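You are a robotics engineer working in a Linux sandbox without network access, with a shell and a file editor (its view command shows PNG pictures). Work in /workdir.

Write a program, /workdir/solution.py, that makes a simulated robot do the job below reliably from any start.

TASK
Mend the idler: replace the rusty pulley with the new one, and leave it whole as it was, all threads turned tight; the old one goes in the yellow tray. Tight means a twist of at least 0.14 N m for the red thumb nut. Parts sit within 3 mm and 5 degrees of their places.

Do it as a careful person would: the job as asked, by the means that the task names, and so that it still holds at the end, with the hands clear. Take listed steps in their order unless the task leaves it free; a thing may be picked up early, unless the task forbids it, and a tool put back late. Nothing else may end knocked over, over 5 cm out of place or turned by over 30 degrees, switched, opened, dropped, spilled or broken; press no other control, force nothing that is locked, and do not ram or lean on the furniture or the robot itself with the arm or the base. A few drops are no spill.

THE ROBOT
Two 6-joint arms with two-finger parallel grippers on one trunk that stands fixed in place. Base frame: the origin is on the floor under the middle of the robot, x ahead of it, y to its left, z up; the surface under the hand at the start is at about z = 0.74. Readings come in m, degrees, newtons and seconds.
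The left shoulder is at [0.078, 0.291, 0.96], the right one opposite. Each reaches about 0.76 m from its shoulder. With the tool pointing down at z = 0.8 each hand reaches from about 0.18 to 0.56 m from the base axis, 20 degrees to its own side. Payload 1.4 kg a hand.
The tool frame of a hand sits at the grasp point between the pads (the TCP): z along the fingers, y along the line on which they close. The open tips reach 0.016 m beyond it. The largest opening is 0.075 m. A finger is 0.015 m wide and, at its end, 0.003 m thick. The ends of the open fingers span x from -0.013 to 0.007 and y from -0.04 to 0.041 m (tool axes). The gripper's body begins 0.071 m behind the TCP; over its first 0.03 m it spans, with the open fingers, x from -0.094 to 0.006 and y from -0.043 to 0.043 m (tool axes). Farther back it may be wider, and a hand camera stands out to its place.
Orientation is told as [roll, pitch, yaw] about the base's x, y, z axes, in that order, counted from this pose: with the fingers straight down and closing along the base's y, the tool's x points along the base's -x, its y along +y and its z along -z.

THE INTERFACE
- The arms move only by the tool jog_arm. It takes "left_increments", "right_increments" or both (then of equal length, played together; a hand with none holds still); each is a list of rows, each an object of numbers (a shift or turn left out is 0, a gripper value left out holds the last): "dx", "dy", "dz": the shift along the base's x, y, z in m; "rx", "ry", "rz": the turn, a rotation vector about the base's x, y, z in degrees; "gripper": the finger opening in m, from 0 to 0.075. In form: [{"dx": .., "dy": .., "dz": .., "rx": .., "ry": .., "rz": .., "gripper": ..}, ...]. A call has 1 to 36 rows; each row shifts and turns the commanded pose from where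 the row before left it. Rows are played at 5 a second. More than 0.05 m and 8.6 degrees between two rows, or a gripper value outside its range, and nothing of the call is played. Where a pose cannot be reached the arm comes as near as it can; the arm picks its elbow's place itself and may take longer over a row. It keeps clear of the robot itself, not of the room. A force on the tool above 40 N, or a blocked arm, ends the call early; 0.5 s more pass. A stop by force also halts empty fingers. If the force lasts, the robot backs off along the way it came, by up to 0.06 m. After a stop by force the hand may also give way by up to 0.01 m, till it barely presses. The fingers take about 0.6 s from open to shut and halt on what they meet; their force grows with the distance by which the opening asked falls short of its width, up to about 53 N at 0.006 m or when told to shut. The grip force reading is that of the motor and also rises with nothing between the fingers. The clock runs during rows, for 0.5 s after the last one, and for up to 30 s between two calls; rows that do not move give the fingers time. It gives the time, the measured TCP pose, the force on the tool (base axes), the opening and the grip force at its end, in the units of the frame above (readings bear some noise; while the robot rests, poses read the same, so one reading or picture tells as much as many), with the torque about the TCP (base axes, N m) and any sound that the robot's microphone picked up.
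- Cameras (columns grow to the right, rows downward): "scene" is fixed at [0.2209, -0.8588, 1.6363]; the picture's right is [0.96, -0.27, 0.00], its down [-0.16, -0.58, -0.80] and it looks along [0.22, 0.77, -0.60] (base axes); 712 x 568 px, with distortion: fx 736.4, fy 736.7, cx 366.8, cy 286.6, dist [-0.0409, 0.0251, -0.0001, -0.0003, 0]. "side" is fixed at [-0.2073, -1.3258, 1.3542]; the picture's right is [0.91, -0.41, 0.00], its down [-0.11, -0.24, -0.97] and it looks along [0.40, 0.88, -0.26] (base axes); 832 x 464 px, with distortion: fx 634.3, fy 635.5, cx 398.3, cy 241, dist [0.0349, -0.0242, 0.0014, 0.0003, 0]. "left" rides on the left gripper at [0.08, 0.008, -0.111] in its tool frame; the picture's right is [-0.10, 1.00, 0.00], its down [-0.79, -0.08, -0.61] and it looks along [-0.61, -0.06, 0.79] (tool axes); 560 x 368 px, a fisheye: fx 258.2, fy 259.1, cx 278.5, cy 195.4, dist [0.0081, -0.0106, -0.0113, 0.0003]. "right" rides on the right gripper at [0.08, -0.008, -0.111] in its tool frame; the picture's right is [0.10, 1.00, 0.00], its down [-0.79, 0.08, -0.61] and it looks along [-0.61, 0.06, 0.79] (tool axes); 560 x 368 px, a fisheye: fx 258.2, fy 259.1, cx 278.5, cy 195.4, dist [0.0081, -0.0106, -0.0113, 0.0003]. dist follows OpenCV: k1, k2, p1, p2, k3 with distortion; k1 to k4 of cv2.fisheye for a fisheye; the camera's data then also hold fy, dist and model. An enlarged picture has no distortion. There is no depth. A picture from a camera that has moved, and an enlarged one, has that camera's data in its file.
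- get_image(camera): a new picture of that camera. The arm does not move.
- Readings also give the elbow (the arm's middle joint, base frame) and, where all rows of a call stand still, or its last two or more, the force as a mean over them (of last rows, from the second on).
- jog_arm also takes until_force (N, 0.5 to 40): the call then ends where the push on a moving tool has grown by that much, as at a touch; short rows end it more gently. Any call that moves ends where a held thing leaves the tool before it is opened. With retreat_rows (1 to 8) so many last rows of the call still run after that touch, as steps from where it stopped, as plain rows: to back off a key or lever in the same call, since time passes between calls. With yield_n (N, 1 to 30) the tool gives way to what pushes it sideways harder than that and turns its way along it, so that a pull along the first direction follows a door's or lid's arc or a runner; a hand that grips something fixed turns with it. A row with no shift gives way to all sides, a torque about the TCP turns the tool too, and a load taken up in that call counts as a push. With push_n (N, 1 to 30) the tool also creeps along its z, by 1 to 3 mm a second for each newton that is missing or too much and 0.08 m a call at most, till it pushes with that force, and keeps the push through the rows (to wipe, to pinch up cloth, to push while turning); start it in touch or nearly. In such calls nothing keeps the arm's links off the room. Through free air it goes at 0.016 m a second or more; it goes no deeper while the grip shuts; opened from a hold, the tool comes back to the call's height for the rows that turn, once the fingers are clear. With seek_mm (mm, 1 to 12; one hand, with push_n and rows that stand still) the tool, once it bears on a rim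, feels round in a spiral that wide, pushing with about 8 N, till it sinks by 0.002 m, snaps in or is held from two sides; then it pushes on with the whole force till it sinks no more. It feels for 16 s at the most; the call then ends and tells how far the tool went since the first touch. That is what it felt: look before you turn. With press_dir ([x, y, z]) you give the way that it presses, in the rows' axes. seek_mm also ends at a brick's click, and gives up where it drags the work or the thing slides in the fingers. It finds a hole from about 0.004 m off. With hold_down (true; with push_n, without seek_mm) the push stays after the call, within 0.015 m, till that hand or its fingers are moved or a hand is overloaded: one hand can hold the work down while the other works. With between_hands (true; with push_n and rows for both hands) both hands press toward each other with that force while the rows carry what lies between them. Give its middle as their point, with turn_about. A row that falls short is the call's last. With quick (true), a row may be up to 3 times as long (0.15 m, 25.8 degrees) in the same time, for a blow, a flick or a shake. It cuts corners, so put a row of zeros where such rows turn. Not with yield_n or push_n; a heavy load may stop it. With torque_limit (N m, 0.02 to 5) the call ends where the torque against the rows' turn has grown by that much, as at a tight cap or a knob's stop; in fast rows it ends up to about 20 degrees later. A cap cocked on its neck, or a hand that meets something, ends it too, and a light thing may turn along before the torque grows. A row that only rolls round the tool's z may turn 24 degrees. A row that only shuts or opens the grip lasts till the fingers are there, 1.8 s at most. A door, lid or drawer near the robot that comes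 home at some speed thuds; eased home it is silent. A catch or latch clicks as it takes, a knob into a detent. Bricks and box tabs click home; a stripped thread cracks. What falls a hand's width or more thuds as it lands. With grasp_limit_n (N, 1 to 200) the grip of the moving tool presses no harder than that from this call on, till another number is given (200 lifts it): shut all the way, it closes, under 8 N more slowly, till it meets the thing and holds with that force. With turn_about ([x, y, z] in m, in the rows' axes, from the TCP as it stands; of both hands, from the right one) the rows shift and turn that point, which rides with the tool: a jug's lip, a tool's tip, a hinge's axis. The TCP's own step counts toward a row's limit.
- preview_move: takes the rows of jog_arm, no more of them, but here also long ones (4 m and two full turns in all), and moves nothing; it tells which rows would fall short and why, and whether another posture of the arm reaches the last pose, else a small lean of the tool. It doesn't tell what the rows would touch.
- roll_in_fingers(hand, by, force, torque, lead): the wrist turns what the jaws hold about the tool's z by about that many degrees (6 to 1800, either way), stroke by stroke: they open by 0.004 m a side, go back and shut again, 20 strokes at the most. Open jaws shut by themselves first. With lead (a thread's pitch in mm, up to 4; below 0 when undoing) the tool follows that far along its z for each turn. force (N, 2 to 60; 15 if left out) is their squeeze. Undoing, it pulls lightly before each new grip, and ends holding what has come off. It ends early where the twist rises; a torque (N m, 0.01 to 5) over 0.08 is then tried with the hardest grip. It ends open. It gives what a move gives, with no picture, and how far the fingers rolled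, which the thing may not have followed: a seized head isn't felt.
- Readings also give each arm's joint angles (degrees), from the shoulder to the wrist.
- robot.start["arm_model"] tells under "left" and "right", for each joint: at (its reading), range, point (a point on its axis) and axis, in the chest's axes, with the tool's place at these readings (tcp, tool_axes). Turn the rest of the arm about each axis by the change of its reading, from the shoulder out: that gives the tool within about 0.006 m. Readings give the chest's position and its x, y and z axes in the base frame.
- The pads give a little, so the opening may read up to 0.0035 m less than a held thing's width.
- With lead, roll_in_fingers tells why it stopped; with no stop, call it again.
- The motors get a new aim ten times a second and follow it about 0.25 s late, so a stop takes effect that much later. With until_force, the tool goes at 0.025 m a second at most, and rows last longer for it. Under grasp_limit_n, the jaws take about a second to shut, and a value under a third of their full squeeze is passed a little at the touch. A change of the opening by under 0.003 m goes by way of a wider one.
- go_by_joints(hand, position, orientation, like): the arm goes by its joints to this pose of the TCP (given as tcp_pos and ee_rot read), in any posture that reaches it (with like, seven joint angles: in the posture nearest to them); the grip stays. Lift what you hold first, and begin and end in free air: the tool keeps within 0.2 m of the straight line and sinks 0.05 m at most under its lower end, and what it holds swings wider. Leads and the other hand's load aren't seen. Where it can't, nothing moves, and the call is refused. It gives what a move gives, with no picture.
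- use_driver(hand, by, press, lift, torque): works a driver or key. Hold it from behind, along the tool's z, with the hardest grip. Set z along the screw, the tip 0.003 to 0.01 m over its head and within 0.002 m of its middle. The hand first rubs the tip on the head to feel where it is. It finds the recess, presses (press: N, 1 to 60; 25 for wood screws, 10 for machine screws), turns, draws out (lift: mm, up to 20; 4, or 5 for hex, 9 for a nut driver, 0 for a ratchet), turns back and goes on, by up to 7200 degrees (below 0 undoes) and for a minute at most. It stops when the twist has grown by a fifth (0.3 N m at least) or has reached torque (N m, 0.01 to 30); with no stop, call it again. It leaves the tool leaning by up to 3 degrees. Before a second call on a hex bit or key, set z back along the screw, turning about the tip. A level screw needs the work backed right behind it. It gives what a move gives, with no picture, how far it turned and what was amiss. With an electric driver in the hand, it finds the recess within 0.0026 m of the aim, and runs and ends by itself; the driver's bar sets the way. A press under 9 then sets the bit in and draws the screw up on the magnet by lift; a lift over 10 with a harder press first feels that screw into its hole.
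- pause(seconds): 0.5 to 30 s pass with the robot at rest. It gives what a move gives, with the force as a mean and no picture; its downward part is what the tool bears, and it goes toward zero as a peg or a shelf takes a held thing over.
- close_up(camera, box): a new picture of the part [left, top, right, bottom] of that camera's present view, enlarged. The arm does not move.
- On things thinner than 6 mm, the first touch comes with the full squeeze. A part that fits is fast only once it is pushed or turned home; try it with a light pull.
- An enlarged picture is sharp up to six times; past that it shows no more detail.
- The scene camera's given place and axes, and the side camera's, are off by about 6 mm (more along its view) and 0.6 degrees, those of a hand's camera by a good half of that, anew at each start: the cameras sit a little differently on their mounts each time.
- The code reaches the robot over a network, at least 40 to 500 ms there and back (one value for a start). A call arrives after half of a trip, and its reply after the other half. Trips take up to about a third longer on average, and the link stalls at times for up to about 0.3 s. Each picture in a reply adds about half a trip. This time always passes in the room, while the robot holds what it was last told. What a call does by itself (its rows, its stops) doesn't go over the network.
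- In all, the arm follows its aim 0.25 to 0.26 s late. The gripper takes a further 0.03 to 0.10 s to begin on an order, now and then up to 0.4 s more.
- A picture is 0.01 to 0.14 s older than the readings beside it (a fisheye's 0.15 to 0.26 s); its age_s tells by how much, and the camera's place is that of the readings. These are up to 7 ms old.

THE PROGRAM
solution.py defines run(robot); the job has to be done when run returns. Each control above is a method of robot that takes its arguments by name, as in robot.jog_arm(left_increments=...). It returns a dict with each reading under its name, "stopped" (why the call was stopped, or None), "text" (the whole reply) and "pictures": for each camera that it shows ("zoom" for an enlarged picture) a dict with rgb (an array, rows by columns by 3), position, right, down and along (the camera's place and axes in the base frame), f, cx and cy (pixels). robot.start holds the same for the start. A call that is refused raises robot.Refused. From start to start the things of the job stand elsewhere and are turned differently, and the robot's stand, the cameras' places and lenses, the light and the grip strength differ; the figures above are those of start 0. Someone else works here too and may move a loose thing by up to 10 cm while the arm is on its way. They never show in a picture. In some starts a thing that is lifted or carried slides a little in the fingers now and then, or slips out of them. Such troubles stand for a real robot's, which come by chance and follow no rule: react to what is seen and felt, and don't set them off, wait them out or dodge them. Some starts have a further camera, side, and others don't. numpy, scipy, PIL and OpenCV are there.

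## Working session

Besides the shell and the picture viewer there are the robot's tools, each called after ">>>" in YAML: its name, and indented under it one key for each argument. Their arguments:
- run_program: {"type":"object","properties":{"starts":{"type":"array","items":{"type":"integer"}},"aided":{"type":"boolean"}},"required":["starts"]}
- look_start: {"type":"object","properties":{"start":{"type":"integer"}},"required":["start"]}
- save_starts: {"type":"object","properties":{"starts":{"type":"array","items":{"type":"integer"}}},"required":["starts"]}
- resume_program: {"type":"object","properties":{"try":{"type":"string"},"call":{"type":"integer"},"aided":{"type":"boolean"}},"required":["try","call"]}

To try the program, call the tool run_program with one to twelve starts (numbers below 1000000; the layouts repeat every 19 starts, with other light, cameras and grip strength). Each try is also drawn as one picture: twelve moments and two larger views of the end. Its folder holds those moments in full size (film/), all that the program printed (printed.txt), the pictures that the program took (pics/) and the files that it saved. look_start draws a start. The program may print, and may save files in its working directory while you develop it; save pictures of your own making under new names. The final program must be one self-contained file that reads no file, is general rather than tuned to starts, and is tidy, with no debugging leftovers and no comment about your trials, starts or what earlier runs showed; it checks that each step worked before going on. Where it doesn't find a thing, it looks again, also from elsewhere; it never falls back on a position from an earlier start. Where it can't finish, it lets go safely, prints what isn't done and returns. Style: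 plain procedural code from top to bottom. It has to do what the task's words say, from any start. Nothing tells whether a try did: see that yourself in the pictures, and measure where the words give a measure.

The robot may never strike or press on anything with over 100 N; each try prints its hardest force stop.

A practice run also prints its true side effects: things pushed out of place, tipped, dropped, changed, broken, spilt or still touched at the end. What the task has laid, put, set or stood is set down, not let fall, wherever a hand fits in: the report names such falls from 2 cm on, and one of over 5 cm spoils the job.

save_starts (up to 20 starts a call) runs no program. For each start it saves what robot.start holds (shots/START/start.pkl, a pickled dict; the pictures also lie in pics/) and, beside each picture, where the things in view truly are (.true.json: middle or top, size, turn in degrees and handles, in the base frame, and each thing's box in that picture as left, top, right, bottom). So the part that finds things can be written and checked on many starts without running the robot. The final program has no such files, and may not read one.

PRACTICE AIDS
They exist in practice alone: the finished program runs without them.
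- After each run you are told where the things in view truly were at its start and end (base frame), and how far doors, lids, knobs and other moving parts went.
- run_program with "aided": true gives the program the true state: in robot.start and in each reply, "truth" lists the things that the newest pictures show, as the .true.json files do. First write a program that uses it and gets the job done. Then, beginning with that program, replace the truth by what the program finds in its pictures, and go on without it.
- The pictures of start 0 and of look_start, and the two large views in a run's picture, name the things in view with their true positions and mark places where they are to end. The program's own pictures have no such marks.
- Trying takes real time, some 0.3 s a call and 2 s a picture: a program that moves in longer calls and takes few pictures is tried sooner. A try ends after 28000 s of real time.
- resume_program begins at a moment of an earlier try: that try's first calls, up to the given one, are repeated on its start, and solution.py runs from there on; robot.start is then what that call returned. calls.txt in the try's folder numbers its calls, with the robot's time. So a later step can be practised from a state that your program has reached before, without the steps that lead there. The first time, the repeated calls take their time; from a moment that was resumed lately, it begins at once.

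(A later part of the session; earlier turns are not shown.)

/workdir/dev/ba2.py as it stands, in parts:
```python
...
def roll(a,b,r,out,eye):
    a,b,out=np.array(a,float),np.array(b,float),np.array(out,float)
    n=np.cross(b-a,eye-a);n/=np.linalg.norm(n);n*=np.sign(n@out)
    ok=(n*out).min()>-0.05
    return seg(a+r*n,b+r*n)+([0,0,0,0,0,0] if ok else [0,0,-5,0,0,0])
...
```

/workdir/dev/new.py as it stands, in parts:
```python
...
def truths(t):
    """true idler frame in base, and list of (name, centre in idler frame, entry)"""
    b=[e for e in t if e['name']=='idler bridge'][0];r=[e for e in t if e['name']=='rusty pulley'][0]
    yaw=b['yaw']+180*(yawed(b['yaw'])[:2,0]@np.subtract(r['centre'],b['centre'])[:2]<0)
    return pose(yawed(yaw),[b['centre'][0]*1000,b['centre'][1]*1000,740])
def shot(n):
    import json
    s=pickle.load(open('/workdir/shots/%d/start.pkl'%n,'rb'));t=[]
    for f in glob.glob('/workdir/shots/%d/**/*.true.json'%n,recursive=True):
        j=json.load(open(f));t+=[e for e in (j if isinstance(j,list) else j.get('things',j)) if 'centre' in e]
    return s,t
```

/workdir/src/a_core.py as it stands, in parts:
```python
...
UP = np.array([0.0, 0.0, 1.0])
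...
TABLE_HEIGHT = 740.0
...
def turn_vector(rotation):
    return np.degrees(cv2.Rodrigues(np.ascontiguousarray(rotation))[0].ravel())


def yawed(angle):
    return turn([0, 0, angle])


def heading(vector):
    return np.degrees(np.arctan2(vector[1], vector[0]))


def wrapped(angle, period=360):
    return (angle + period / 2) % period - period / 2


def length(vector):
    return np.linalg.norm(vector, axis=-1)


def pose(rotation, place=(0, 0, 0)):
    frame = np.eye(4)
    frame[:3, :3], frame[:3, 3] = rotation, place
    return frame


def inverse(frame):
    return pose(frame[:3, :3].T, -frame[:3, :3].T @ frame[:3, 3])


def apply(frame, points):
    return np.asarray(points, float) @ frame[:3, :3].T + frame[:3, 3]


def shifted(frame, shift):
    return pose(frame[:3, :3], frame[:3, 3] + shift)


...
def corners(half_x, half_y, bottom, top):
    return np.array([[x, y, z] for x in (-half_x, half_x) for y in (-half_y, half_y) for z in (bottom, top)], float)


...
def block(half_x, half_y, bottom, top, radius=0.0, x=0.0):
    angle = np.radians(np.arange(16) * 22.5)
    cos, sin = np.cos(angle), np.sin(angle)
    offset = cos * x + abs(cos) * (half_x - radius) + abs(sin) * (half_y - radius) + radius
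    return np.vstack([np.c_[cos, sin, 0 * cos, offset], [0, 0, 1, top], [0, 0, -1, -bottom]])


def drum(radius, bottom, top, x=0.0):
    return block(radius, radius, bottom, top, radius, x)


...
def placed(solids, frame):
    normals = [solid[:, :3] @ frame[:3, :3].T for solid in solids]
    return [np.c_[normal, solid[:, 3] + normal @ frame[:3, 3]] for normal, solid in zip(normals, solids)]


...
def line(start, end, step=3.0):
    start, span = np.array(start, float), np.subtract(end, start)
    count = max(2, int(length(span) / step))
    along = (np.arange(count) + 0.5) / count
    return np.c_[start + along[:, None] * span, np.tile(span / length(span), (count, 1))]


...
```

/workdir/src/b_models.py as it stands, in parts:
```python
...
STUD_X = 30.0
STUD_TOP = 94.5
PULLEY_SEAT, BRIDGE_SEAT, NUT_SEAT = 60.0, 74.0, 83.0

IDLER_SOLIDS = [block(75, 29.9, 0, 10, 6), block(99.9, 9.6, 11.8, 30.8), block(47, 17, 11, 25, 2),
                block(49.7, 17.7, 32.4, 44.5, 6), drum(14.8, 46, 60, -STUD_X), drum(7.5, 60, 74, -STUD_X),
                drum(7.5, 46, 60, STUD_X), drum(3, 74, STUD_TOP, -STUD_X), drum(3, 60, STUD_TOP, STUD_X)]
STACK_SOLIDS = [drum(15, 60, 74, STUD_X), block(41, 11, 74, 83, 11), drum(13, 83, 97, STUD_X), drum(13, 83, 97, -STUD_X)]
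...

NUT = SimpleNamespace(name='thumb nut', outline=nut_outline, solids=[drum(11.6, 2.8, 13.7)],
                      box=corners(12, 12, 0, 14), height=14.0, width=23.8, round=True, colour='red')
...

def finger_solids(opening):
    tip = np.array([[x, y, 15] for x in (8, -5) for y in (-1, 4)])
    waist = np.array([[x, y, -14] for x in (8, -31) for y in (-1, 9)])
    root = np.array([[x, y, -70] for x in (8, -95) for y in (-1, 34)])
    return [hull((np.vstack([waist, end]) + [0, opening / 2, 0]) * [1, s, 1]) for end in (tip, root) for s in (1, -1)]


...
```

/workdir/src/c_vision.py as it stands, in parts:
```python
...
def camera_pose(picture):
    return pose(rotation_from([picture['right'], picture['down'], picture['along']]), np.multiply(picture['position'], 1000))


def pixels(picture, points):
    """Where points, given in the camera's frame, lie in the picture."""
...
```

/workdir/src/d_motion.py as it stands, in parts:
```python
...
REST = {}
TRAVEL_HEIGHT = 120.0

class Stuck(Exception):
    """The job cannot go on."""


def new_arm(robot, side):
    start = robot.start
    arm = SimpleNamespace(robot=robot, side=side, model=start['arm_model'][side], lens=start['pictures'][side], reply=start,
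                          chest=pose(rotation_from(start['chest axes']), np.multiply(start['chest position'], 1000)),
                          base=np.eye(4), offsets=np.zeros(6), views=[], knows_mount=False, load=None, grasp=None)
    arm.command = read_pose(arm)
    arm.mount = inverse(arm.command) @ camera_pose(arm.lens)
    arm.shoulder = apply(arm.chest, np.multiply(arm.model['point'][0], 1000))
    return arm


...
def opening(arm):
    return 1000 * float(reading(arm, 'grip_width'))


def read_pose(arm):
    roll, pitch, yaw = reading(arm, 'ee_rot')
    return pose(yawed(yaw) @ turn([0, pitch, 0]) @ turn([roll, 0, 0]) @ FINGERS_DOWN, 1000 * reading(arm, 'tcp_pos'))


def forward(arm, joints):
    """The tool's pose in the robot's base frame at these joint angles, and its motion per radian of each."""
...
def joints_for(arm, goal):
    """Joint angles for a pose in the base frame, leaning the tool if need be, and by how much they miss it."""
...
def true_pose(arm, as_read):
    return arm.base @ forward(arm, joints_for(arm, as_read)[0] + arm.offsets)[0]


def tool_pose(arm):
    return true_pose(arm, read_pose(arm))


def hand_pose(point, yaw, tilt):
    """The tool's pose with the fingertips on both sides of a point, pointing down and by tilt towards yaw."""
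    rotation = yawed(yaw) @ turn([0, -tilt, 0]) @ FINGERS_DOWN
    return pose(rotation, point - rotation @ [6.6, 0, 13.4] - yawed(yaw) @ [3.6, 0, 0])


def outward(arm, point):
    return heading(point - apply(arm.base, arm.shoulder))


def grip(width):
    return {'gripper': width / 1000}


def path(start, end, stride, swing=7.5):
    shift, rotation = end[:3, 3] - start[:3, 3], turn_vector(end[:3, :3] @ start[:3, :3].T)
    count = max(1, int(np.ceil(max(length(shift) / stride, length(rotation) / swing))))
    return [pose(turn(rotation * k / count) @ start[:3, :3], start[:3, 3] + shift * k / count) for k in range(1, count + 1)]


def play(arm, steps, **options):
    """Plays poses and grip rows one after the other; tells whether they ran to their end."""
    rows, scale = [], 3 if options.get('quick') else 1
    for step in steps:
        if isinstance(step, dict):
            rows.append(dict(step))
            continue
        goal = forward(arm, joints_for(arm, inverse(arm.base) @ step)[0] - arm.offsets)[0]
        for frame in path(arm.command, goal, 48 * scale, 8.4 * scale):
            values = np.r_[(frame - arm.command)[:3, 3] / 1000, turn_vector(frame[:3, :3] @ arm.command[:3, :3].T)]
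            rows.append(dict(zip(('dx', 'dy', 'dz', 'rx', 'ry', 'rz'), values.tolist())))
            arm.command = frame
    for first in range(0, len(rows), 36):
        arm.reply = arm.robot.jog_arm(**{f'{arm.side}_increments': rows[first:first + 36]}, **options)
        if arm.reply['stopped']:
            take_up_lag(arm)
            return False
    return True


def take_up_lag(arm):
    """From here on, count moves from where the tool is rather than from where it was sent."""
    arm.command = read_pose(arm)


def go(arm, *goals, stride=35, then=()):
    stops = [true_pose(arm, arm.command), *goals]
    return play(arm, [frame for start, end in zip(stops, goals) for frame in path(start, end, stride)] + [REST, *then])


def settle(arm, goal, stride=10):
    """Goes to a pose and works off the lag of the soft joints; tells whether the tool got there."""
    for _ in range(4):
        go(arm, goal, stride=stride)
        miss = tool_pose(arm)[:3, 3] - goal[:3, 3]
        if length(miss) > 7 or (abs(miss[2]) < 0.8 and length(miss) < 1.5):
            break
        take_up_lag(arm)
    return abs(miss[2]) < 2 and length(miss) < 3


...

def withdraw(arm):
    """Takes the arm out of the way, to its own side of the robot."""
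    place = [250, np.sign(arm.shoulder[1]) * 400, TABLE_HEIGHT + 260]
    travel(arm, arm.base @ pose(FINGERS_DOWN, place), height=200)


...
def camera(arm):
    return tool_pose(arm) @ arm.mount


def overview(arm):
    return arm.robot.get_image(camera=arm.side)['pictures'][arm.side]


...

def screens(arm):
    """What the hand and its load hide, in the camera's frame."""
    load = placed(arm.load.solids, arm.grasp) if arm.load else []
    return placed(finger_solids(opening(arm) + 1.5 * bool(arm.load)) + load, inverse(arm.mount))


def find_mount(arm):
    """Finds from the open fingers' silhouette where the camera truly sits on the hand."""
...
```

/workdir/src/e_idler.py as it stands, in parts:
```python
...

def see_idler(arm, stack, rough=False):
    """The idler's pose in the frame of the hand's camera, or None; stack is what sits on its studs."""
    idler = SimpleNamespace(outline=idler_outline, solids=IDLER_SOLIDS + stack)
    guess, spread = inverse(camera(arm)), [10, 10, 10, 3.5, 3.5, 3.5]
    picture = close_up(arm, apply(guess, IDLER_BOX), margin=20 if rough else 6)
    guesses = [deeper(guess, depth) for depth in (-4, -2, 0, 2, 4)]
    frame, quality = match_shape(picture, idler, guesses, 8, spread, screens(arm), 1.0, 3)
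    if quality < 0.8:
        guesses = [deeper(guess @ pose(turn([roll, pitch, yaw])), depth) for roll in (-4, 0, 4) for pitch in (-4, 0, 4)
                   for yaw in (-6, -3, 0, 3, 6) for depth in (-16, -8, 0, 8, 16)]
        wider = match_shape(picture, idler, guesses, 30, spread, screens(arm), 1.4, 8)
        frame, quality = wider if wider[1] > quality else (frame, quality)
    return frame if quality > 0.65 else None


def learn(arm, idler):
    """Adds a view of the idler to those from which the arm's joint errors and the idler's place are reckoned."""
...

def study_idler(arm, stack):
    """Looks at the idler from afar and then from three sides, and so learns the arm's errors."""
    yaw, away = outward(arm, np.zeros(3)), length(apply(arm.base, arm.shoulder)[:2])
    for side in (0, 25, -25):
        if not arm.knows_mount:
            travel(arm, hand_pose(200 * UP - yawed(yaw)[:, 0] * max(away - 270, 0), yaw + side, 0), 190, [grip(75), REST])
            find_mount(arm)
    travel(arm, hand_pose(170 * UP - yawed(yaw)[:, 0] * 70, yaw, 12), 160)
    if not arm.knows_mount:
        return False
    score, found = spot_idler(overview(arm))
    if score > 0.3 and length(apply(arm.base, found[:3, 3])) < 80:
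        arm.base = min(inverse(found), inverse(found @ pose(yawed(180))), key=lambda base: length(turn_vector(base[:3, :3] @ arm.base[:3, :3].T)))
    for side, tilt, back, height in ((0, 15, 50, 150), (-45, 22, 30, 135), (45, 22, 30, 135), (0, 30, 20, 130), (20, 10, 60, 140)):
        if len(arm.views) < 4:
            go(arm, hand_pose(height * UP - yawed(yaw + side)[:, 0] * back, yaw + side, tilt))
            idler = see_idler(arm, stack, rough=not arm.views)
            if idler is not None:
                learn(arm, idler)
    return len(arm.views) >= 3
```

```bash
cd /workdir; cp -r src dev/src_old1; python3 - <<'EOF'
import re
p='src/b_models.py';s=open(p).read()
s=s.replace('''STUD_TOP = 94.5
PULLEY_SEAT, BRIDGE_SEAT, NUT_SEAT = 60.0, 74.0, 83.0
''','''STUD_TOP = 94.5
PULLEY_SEAT, BRIDGE_SEAT, NUT_SEAT = 60.0, 74.0, 83.0
PITCH = 1.0
THREAD = 6.4

TABLE_SOLID = block(1000, 1000, -30, 0)''').replace('TABLE_SOLID = block(1000, 1000, -30, 0)\n','TABLE_SOLID = block(1000, 1000, -30, 0)\n')
s=re.sub(r'STACK_SOLIDS = .*\n','',s)
a=s.index("NUT = SimpleNamespace");b=s.index("def finger_solids")
s=s[:a]+'''# Of each loose thing: patch is half the area of its colour, grip how high over its foot the fingertips take it,
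# and play how far over its seat it may be and still count as put on.

NUT = dict(name='thumb nut', colour='red', patch=(7, 7), round=True, width=23.8, height=14.0, grip=4.8, play=8.5,
           outline=nut_outline, solids=[drum(11.6, 2.8, 13.7)], box=corners(12, 12, 0, 14))
PULLEY = dict(name='new pulley', colour='grey', patch=(8, 8), round=True, width=28.0, height=14.0, grip=4.5, play=2.0,
              outline=pulley_outline, solids=[drum(12, 0.5, 13.5), drum(13.8, 12.3, 13.6), drum(13.8, 0.4, 1.7)],
              box=corners(14, 14, 0, 14))
RUSTY = dict(PULLEY, name='rusty pulley', colour='rust')
BRIDGE = dict(name='bridge', colour='blue', patch=(36, 7), round=False, width=18.0, height=9.0, grip=3.8, play=2.0,
              outline=bridge_outline, solids=[block(30, 9, 0, 8), drum(10.4, 0, 9, STUD_X), drum(10.4, 0, 9, -STUD_X)],
              box=corners(40.5, 10.5, 0, 9))
TRAY = dict(name='yellow tray', colour='yellow', patch=(52, 42), round=False, height=25.0,
            solids=[block(55, 45, 0, 3)] + [block(2, 45, 0, 25, x=x) for x in (-53, 53)]
            + placed([block(2, 55, 0, 25, x=y) for y in (-43, 43)], pose(yawed(90))))
TRAY_FLOOR = 4.0


def hand_points(opening):
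    """Points on the outside of the fingers, the gripper's body and its camera."""
    half = opening / 2
    sections = [[(7, half + 3, 14.5), (-4, half + 3, 14.5), (-4, half, 14.5), (7, half, 14.5)],
                [(7, half + 8, -14), (-30, half + 8, -14), (-30, half, -14), (7, half, -14)],
                [(7, 45, -71), (-94, 45, -71), (-94, 0, -71), (7, 0, -71)],
                [(100, 28, -88), (55, 28, -88), (55, 0, -88), (100, 0, -88)]]
    edges = [line(a, b, 4) for near, far in zip(sections, sections[1:3]) for a, b in zip(near, far)]
    edges += [line(a, b, 6) for section in sections for a, b in zip(section, section[1:] + section[:1])]
    points = np.vstack(edges)[:, :3]
    return np.vstack([points, points * [1, -1, 1]])


'''+s[b:]
open(p,'w').write(s)

p='src/d_motion.py';s=open(p).read()
s=s.replace('''class Stuck(Exception):
    """The job cannot go on."""
''','''class Mishap(Exception):
    """A step did not work and is to be tried again."""


class Stuck(Exception):
    """The job cannot go on."""
''')
s=s.replace("views=[], knows_mount=False, load=None, grasp=None)","views=[], knows_mount=False, table_tint=None,\n                          load=None, grasp=None)")
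a=s.index("def play(arm");b=s.index("def withdraw")
s=s[:a]+'''def play(arm, steps, **options):
    """Plays poses and grip rows one after the other, and checks that they ran through and that the load is still held."""
    rows, scale = [], 3 if options.get('quick') else 1
    for step in steps:
        if isinstance(step, dict):
            rows.append(dict(step))
            continue
        goal = forward(arm, joints_for(arm, inverse(arm.base) @ step)[0] - arm.offsets)[0]
        for frame in path(arm.command, goal, 48 * scale, 8.4 * scale):
            values = np.r_[(frame - arm.command)[:3, 3] / 1000, turn_vector(frame[:3, :3] @ arm.command[:3, :3].T)]
            rows.append(dict(zip(('dx', 'dy', 'dz', 'rx', 'ry', 'rz'), values.tolist())))
            arm.command = frame
    for first in range(0, len(rows), 36):
        arm.reply = arm.robot.jog_arm(**{f'{arm.side}_increments': rows[first:first + 36]}, **options)
        if arm.reply['stopped']:
            take_up_lag(arm)
        if arm.load and opening(arm) < arm.load.width - 9:
            arm.load.hint, arm.load = tool_pose(arm)[:3, 3], None
            raise Mishap('it slipped out of the fingers')
        if arm.reply['stopped']:
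            raise Mishap(f'the arm stopped: {arm.reply["stopped"]}')


def take_up_lag(arm):
    """From here on, count moves from where the tool is rather than from where it was sent."""
    arm.command = read_pose(arm)


def go(arm, *goals, stride=35, then=()):
    stops = [true_pose(arm, arm.command), *goals]
    play(arm, [frame for start, end in zip(stops, goals) for frame in path(start, end, stride)] + [REST, *then])


def rise(arm, height, stride=10):
    go(arm, shifted(true_pose(arm, arm.command), height * UP), stride=stride)


def descend(arm, goal):
    """Goes down to a pose, working off the lag of the soft joints on the way."""
    go(arm, shifted(goal, 9 * UP), stride=12)
    take_up_lag(arm)
    go(arm, goal, stride=5)
    if tool_pose(arm)[2, 3] > goal[2, 3] + 3:
        rise(arm, 30)
        raise Mishap('something is in the way of the fingers')


def slide(arm, height, step, give=2.5):
    """Moves straight up or down till the tool stays behind by so much, eases off, and tells how far it came."""
    take_up_lag(arm)
    start = tool_pose(arm)
    for sent in np.linspace(0, height, int(np.ceil(abs(height) / step)) + 1)[1:]:
        go(arm, shifted(start, sent * UP), stride=3)
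        came = tool_pose(arm)[2, 3] - start[2, 3]
        if abs(sent) - abs(came) > give:
            go(arm, shifted(start, came * UP))
            break
    return came


def travel(arm, goal, height=TRAVEL_HEIGHT, then=()):
    """Goes up, across and down to a pose, keeping the fingertips at least at that height on the way."""
    start = true_pose(arm, arm.command)
    if length(goal[:2, 3] - start[:2, 3]) < 12 and length(turn_vector(goal[:3, :3] @ start[:3, :3].T)) < 20:
        height = max(start[2, 3], goal[2, 3]) - 15
    first, last = (shifted(frame, UP * max(0, height + 15 - frame[2, 3])) for frame in (start, goal))
    middle = (first[:3, 3] + last[:3, 3]) / 2
    unwound = [pose(hand_pose(middle, outward(arm, middle), 22)[:3, :3], middle)] * bool(first[:3, 1] @ last[:3, 1] < -0.5)
    stops = [first] * bool(first[2, 3] > start[2, 3]) + unwound + [last] + [goal] * bool(last[2, 3] > goal[2, 3])
    go(arm, *stops, then=then)


'''+s[b:]
s=s.replace('''def screens(arm):
    """What the hand and its load hide, in the camera's frame."""
    load = placed(arm.load.solids, arm.grasp) if arm.load else []
''','''def screens(arm, with_load=True):
    """What the hand and its load hide, in the camera's frame."""
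    load = placed(arm.load.solids, arm.grasp) if arm.load and with_load else []
''')
open(p,'w').write(s)

p='src/e_idler.py';s=open(p).read()
a=s.index("def see_idler")
head='''# ---------------------------------------------------------------- colours

# A tint is the logarithms of red and of blue over green. These are their ranges, counted from the table's tint.
COLOURS = {'bare': [(-0.14, 0.2), (-0.17, 0.11)], 'grey': [(-0.3, 0.03), (0.12, 0.55)], 'yellow': [(-0.15, 0.3), (-4, -0.3)],
           'rust': [(0.25, 0.9), (-0.9, 0.15)], 'red': [(0.8, 4), (-0.1, 2)], 'blue': [(-4, -0.3), (0.5, 4)]}
CELL = 3.0


def level_grid(x_range, y_range):
    x, y = np.meshgrid(np.arange(*x_range, CELL), np.arange(*y_range, CELL))
    return np.dstack([x, y, 0 * x])


GROUND = level_grid((-399, 400), (-240, 261))


def tints_at(picture, points):
    """The tints of rows of points in the camera's frame; not a number where the picture shows nothing."""
    level = np.log(cv2.GaussianBlur(picture['rgb'].astype('f4'), (0, 0), 0.7) + 6)
    tints = np.where(level.max(2, keepdims=True) > np.log(18), level[..., ::2] - level[..., 1:2], np.nan)
    spots = np.where(points[..., 2:] > 0.3 * length(points)[..., None], pixels(picture, points), -10)
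    return cv2.remap(tints, spots.astype('f4'), None, cv2.INTER_LINEAR, borderValue=(np.nan, np.nan))


def coloured(tints, colour):
    least, most = np.transpose(COLOURS[colour])
    return ((tints > least) & (tints < most)).all(-1)


# ---------------------------------------------------------------- finding the idler

def spot_idler(picture):
    """How well the best place with two red nuts over a blue rail matches, and its pose in the base frame."""
    grid, view = level_grid((150, 750), (-650, 650)) + TABLE_HEIGHT * UP, inverse(camera_pose(picture))
    table = np.nanmedian(tints_at(picture, apply(view, grid)), (0, 1))
    nuts, bridge, rail = (cv2.blur(coloured(tints_at(picture, apply(view, grid + z * UP)) - table, colour).astype('f4'), (size, size))
                          for colour, z, size in (('red', 91, 7), ('blue', 80, 5), ('blue', 24, 5)))
    best = (0.0, np.eye(4))
    for yaw in range(0, 180, 4):
        def at(layer, x):
            return np.roll(layer, np.round(-x * yawed(yaw)[:2, 0] / CELL).astype(int), (1, 0))
        ends = [sum(at(rail, s * x) for x in (66, 78, 90)) / 3 for s in (-1, 1)]
        score = np.sqrt(abs(at(nuts, STUD_X) * at(nuts, -STUD_X))) * (0.2 + ends[0] + ends[1] + bridge)
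        score[length(grid[..., :2] - [60, 0]) > 640] = 0
        _, top, _, (column, row) = cv2.minMaxLoc(score)
        if top > best[0]:
            best = (top, pose(yawed(yaw), grid[row, column]))
    return best


'''
s=head+s[a:]
a=s.index("def study_idler")
s=s[:a]+'''def study_idler(arm, stack):
    """Looks at the idler from afar and then from several sides, and so learns the arm's errors."""
    yaw, away = outward(arm, np.zeros(3)), length(apply(arm.base, arm.shoulder)[:2])
    for side in (0, 25, -25):
        if not arm.knows_mount:
            travel(arm, hand_pose(200 * UP - yawed(yaw)[:, 0] * max(away - 270, 0), yaw + side, 0), 190, [grip(75), REST])
            find_mount(arm)
    if not arm.knows_mount:
        raise Mishap('the hand camera does not show the fingers clearly')
    travel(arm, hand_pose(170 * UP - yawed(yaw)[:, 0] * 70, yaw, 12), 160)
    picture = overview(arm)
    score, found = spot_idler(picture)
    if score > 0.5 and length(apply(arm.base, found[:3, 3])) < 80:
        arm.base = inverse(found @ pose(yawed(180 * ((arm.base @ found)[0, 0] < 0))))
    around = GROUND[None, (length(GROUND) < 200) & (GROUND[..., 1] > -90) & (length(GROUND) > 110)]
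    arm.table_tint = np.nanmedian(tints_at(picture, apply(inverse(camera(arm)), around)), (0, 1))
    for side, tilt, back, height in ((0, 15, 50, 150), (-45, 22, 30, 135), (45, 22, 30, 135), (0, 30, 20, 130), (20, 10, 60, 140)):
        if len(arm.views) < 4:
            go(arm, hand_pose(height * UP - yawed(yaw + side)[:, 0] * back, yaw + side, tilt))
            idler = see_idler(arm, stack, rough=not arm.views)
            if idler is not None:
                learn(arm, idler)
    if len(arm.views) < 3:
        raise Mishap('the idler is not seen clearly')


'''
open(p,'w').write(s)
EOF
cat > dev/h6.py <<'EOF'
exec(open('/workdir/dev/new.py').read())
import warnings
for n in range(19):
    s,t=shot(n);I=truths(t);o=''
    for c,p in s['pictures'].items():
        sc,F=spot_idler(p);e=inverse(I)@F;o+=' | %s %.2f %4.0f %3.0f'%(c,sc,length(e[:2,3]),wrapped(heading(e[:,0]),180))
    print(n,o)
EOF
python3 dev/h6.py
```

```text
0  | scene 2.16   13   2 | right 0.01   28 -58 | left 0.00  481 -90 | side 1.33   44  -2
1  | scene 2.78   12  -2 | right 0.01  538  70 | left 0.00  481 -90 | side 1.71   10   2
2  | scene 2.36    6   2 | right 0.01   23 -58 | left 0.04   29  58 | side 2.00   12   2
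3  | scene 2.80   16  -2 | right 0.01  552  70 | left 1.13   26  -2 | side 2.03   11   2
4  | scene 2.30    7  -2 | right 0.00  488 -90 | left 0.01   24  58 | side 2.06    9   2
5  | scene 2.35    2  -2 | right 0.01   18 -58 | left 0.00  481 -90 | side 1.90   12 -10
6  | scene 2.52   17   2 | right 1.72   22  -2 | left 0.00  481 -90 | side 0.00  481 -90
7  | scene 2.04   12   2 | right 0.01  531 -70 | left 1.04    5  -2 | side 1.25    7  -2
8  | scene 2.32   15   2 | right 1.12   40   2 | left 0.01   28  58 | side 1.36    6  -2
9  | scene 2.65   18  -2 | right 1.79   26   2 | left 0.00  481 -90 | side 1.94   20  -2
10  | scene 2.13   17  -2 | right 2.09   24  -2 | left 0.00  478 -90 | side 2.17    8   2
11  | scene 2.38    2   2 | right 0.00  481 -90 | left 1.84   30  -2 | side 1.95   32   2
12  | scene 2.62    6  -2 | right 0.00  481 -90 | left 0.00  481 -90 | side 2.44   10  -2
13  | scene 2.45   22  -2 | right 1.81   14  -6 | left 0.00  478 -90 | side 2.14    2  -2
14  | scene 2.71   14   1 | right 2.70   59   5 | left 1.72   18  -7 | side 1.34   24   1
15  | scene 2.84   11  -2 | right 1.94   18   2 | left 0.00  481 -90 | side 1.25   27   2
16  | scene 2.28   22   2 | right 0.00  481 -90 | left 0.03   30  58 | side 2.56    8  -2
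17  | scene 2.81   11  -2 | right 0.78   12   2 | left 0.00  488 -90 | side 2.41    9  -2
18  | scene 2.53   30   2 | right 0.00  488 -90 | left 0.00  488 -90 | side 2.60    7  -2
```

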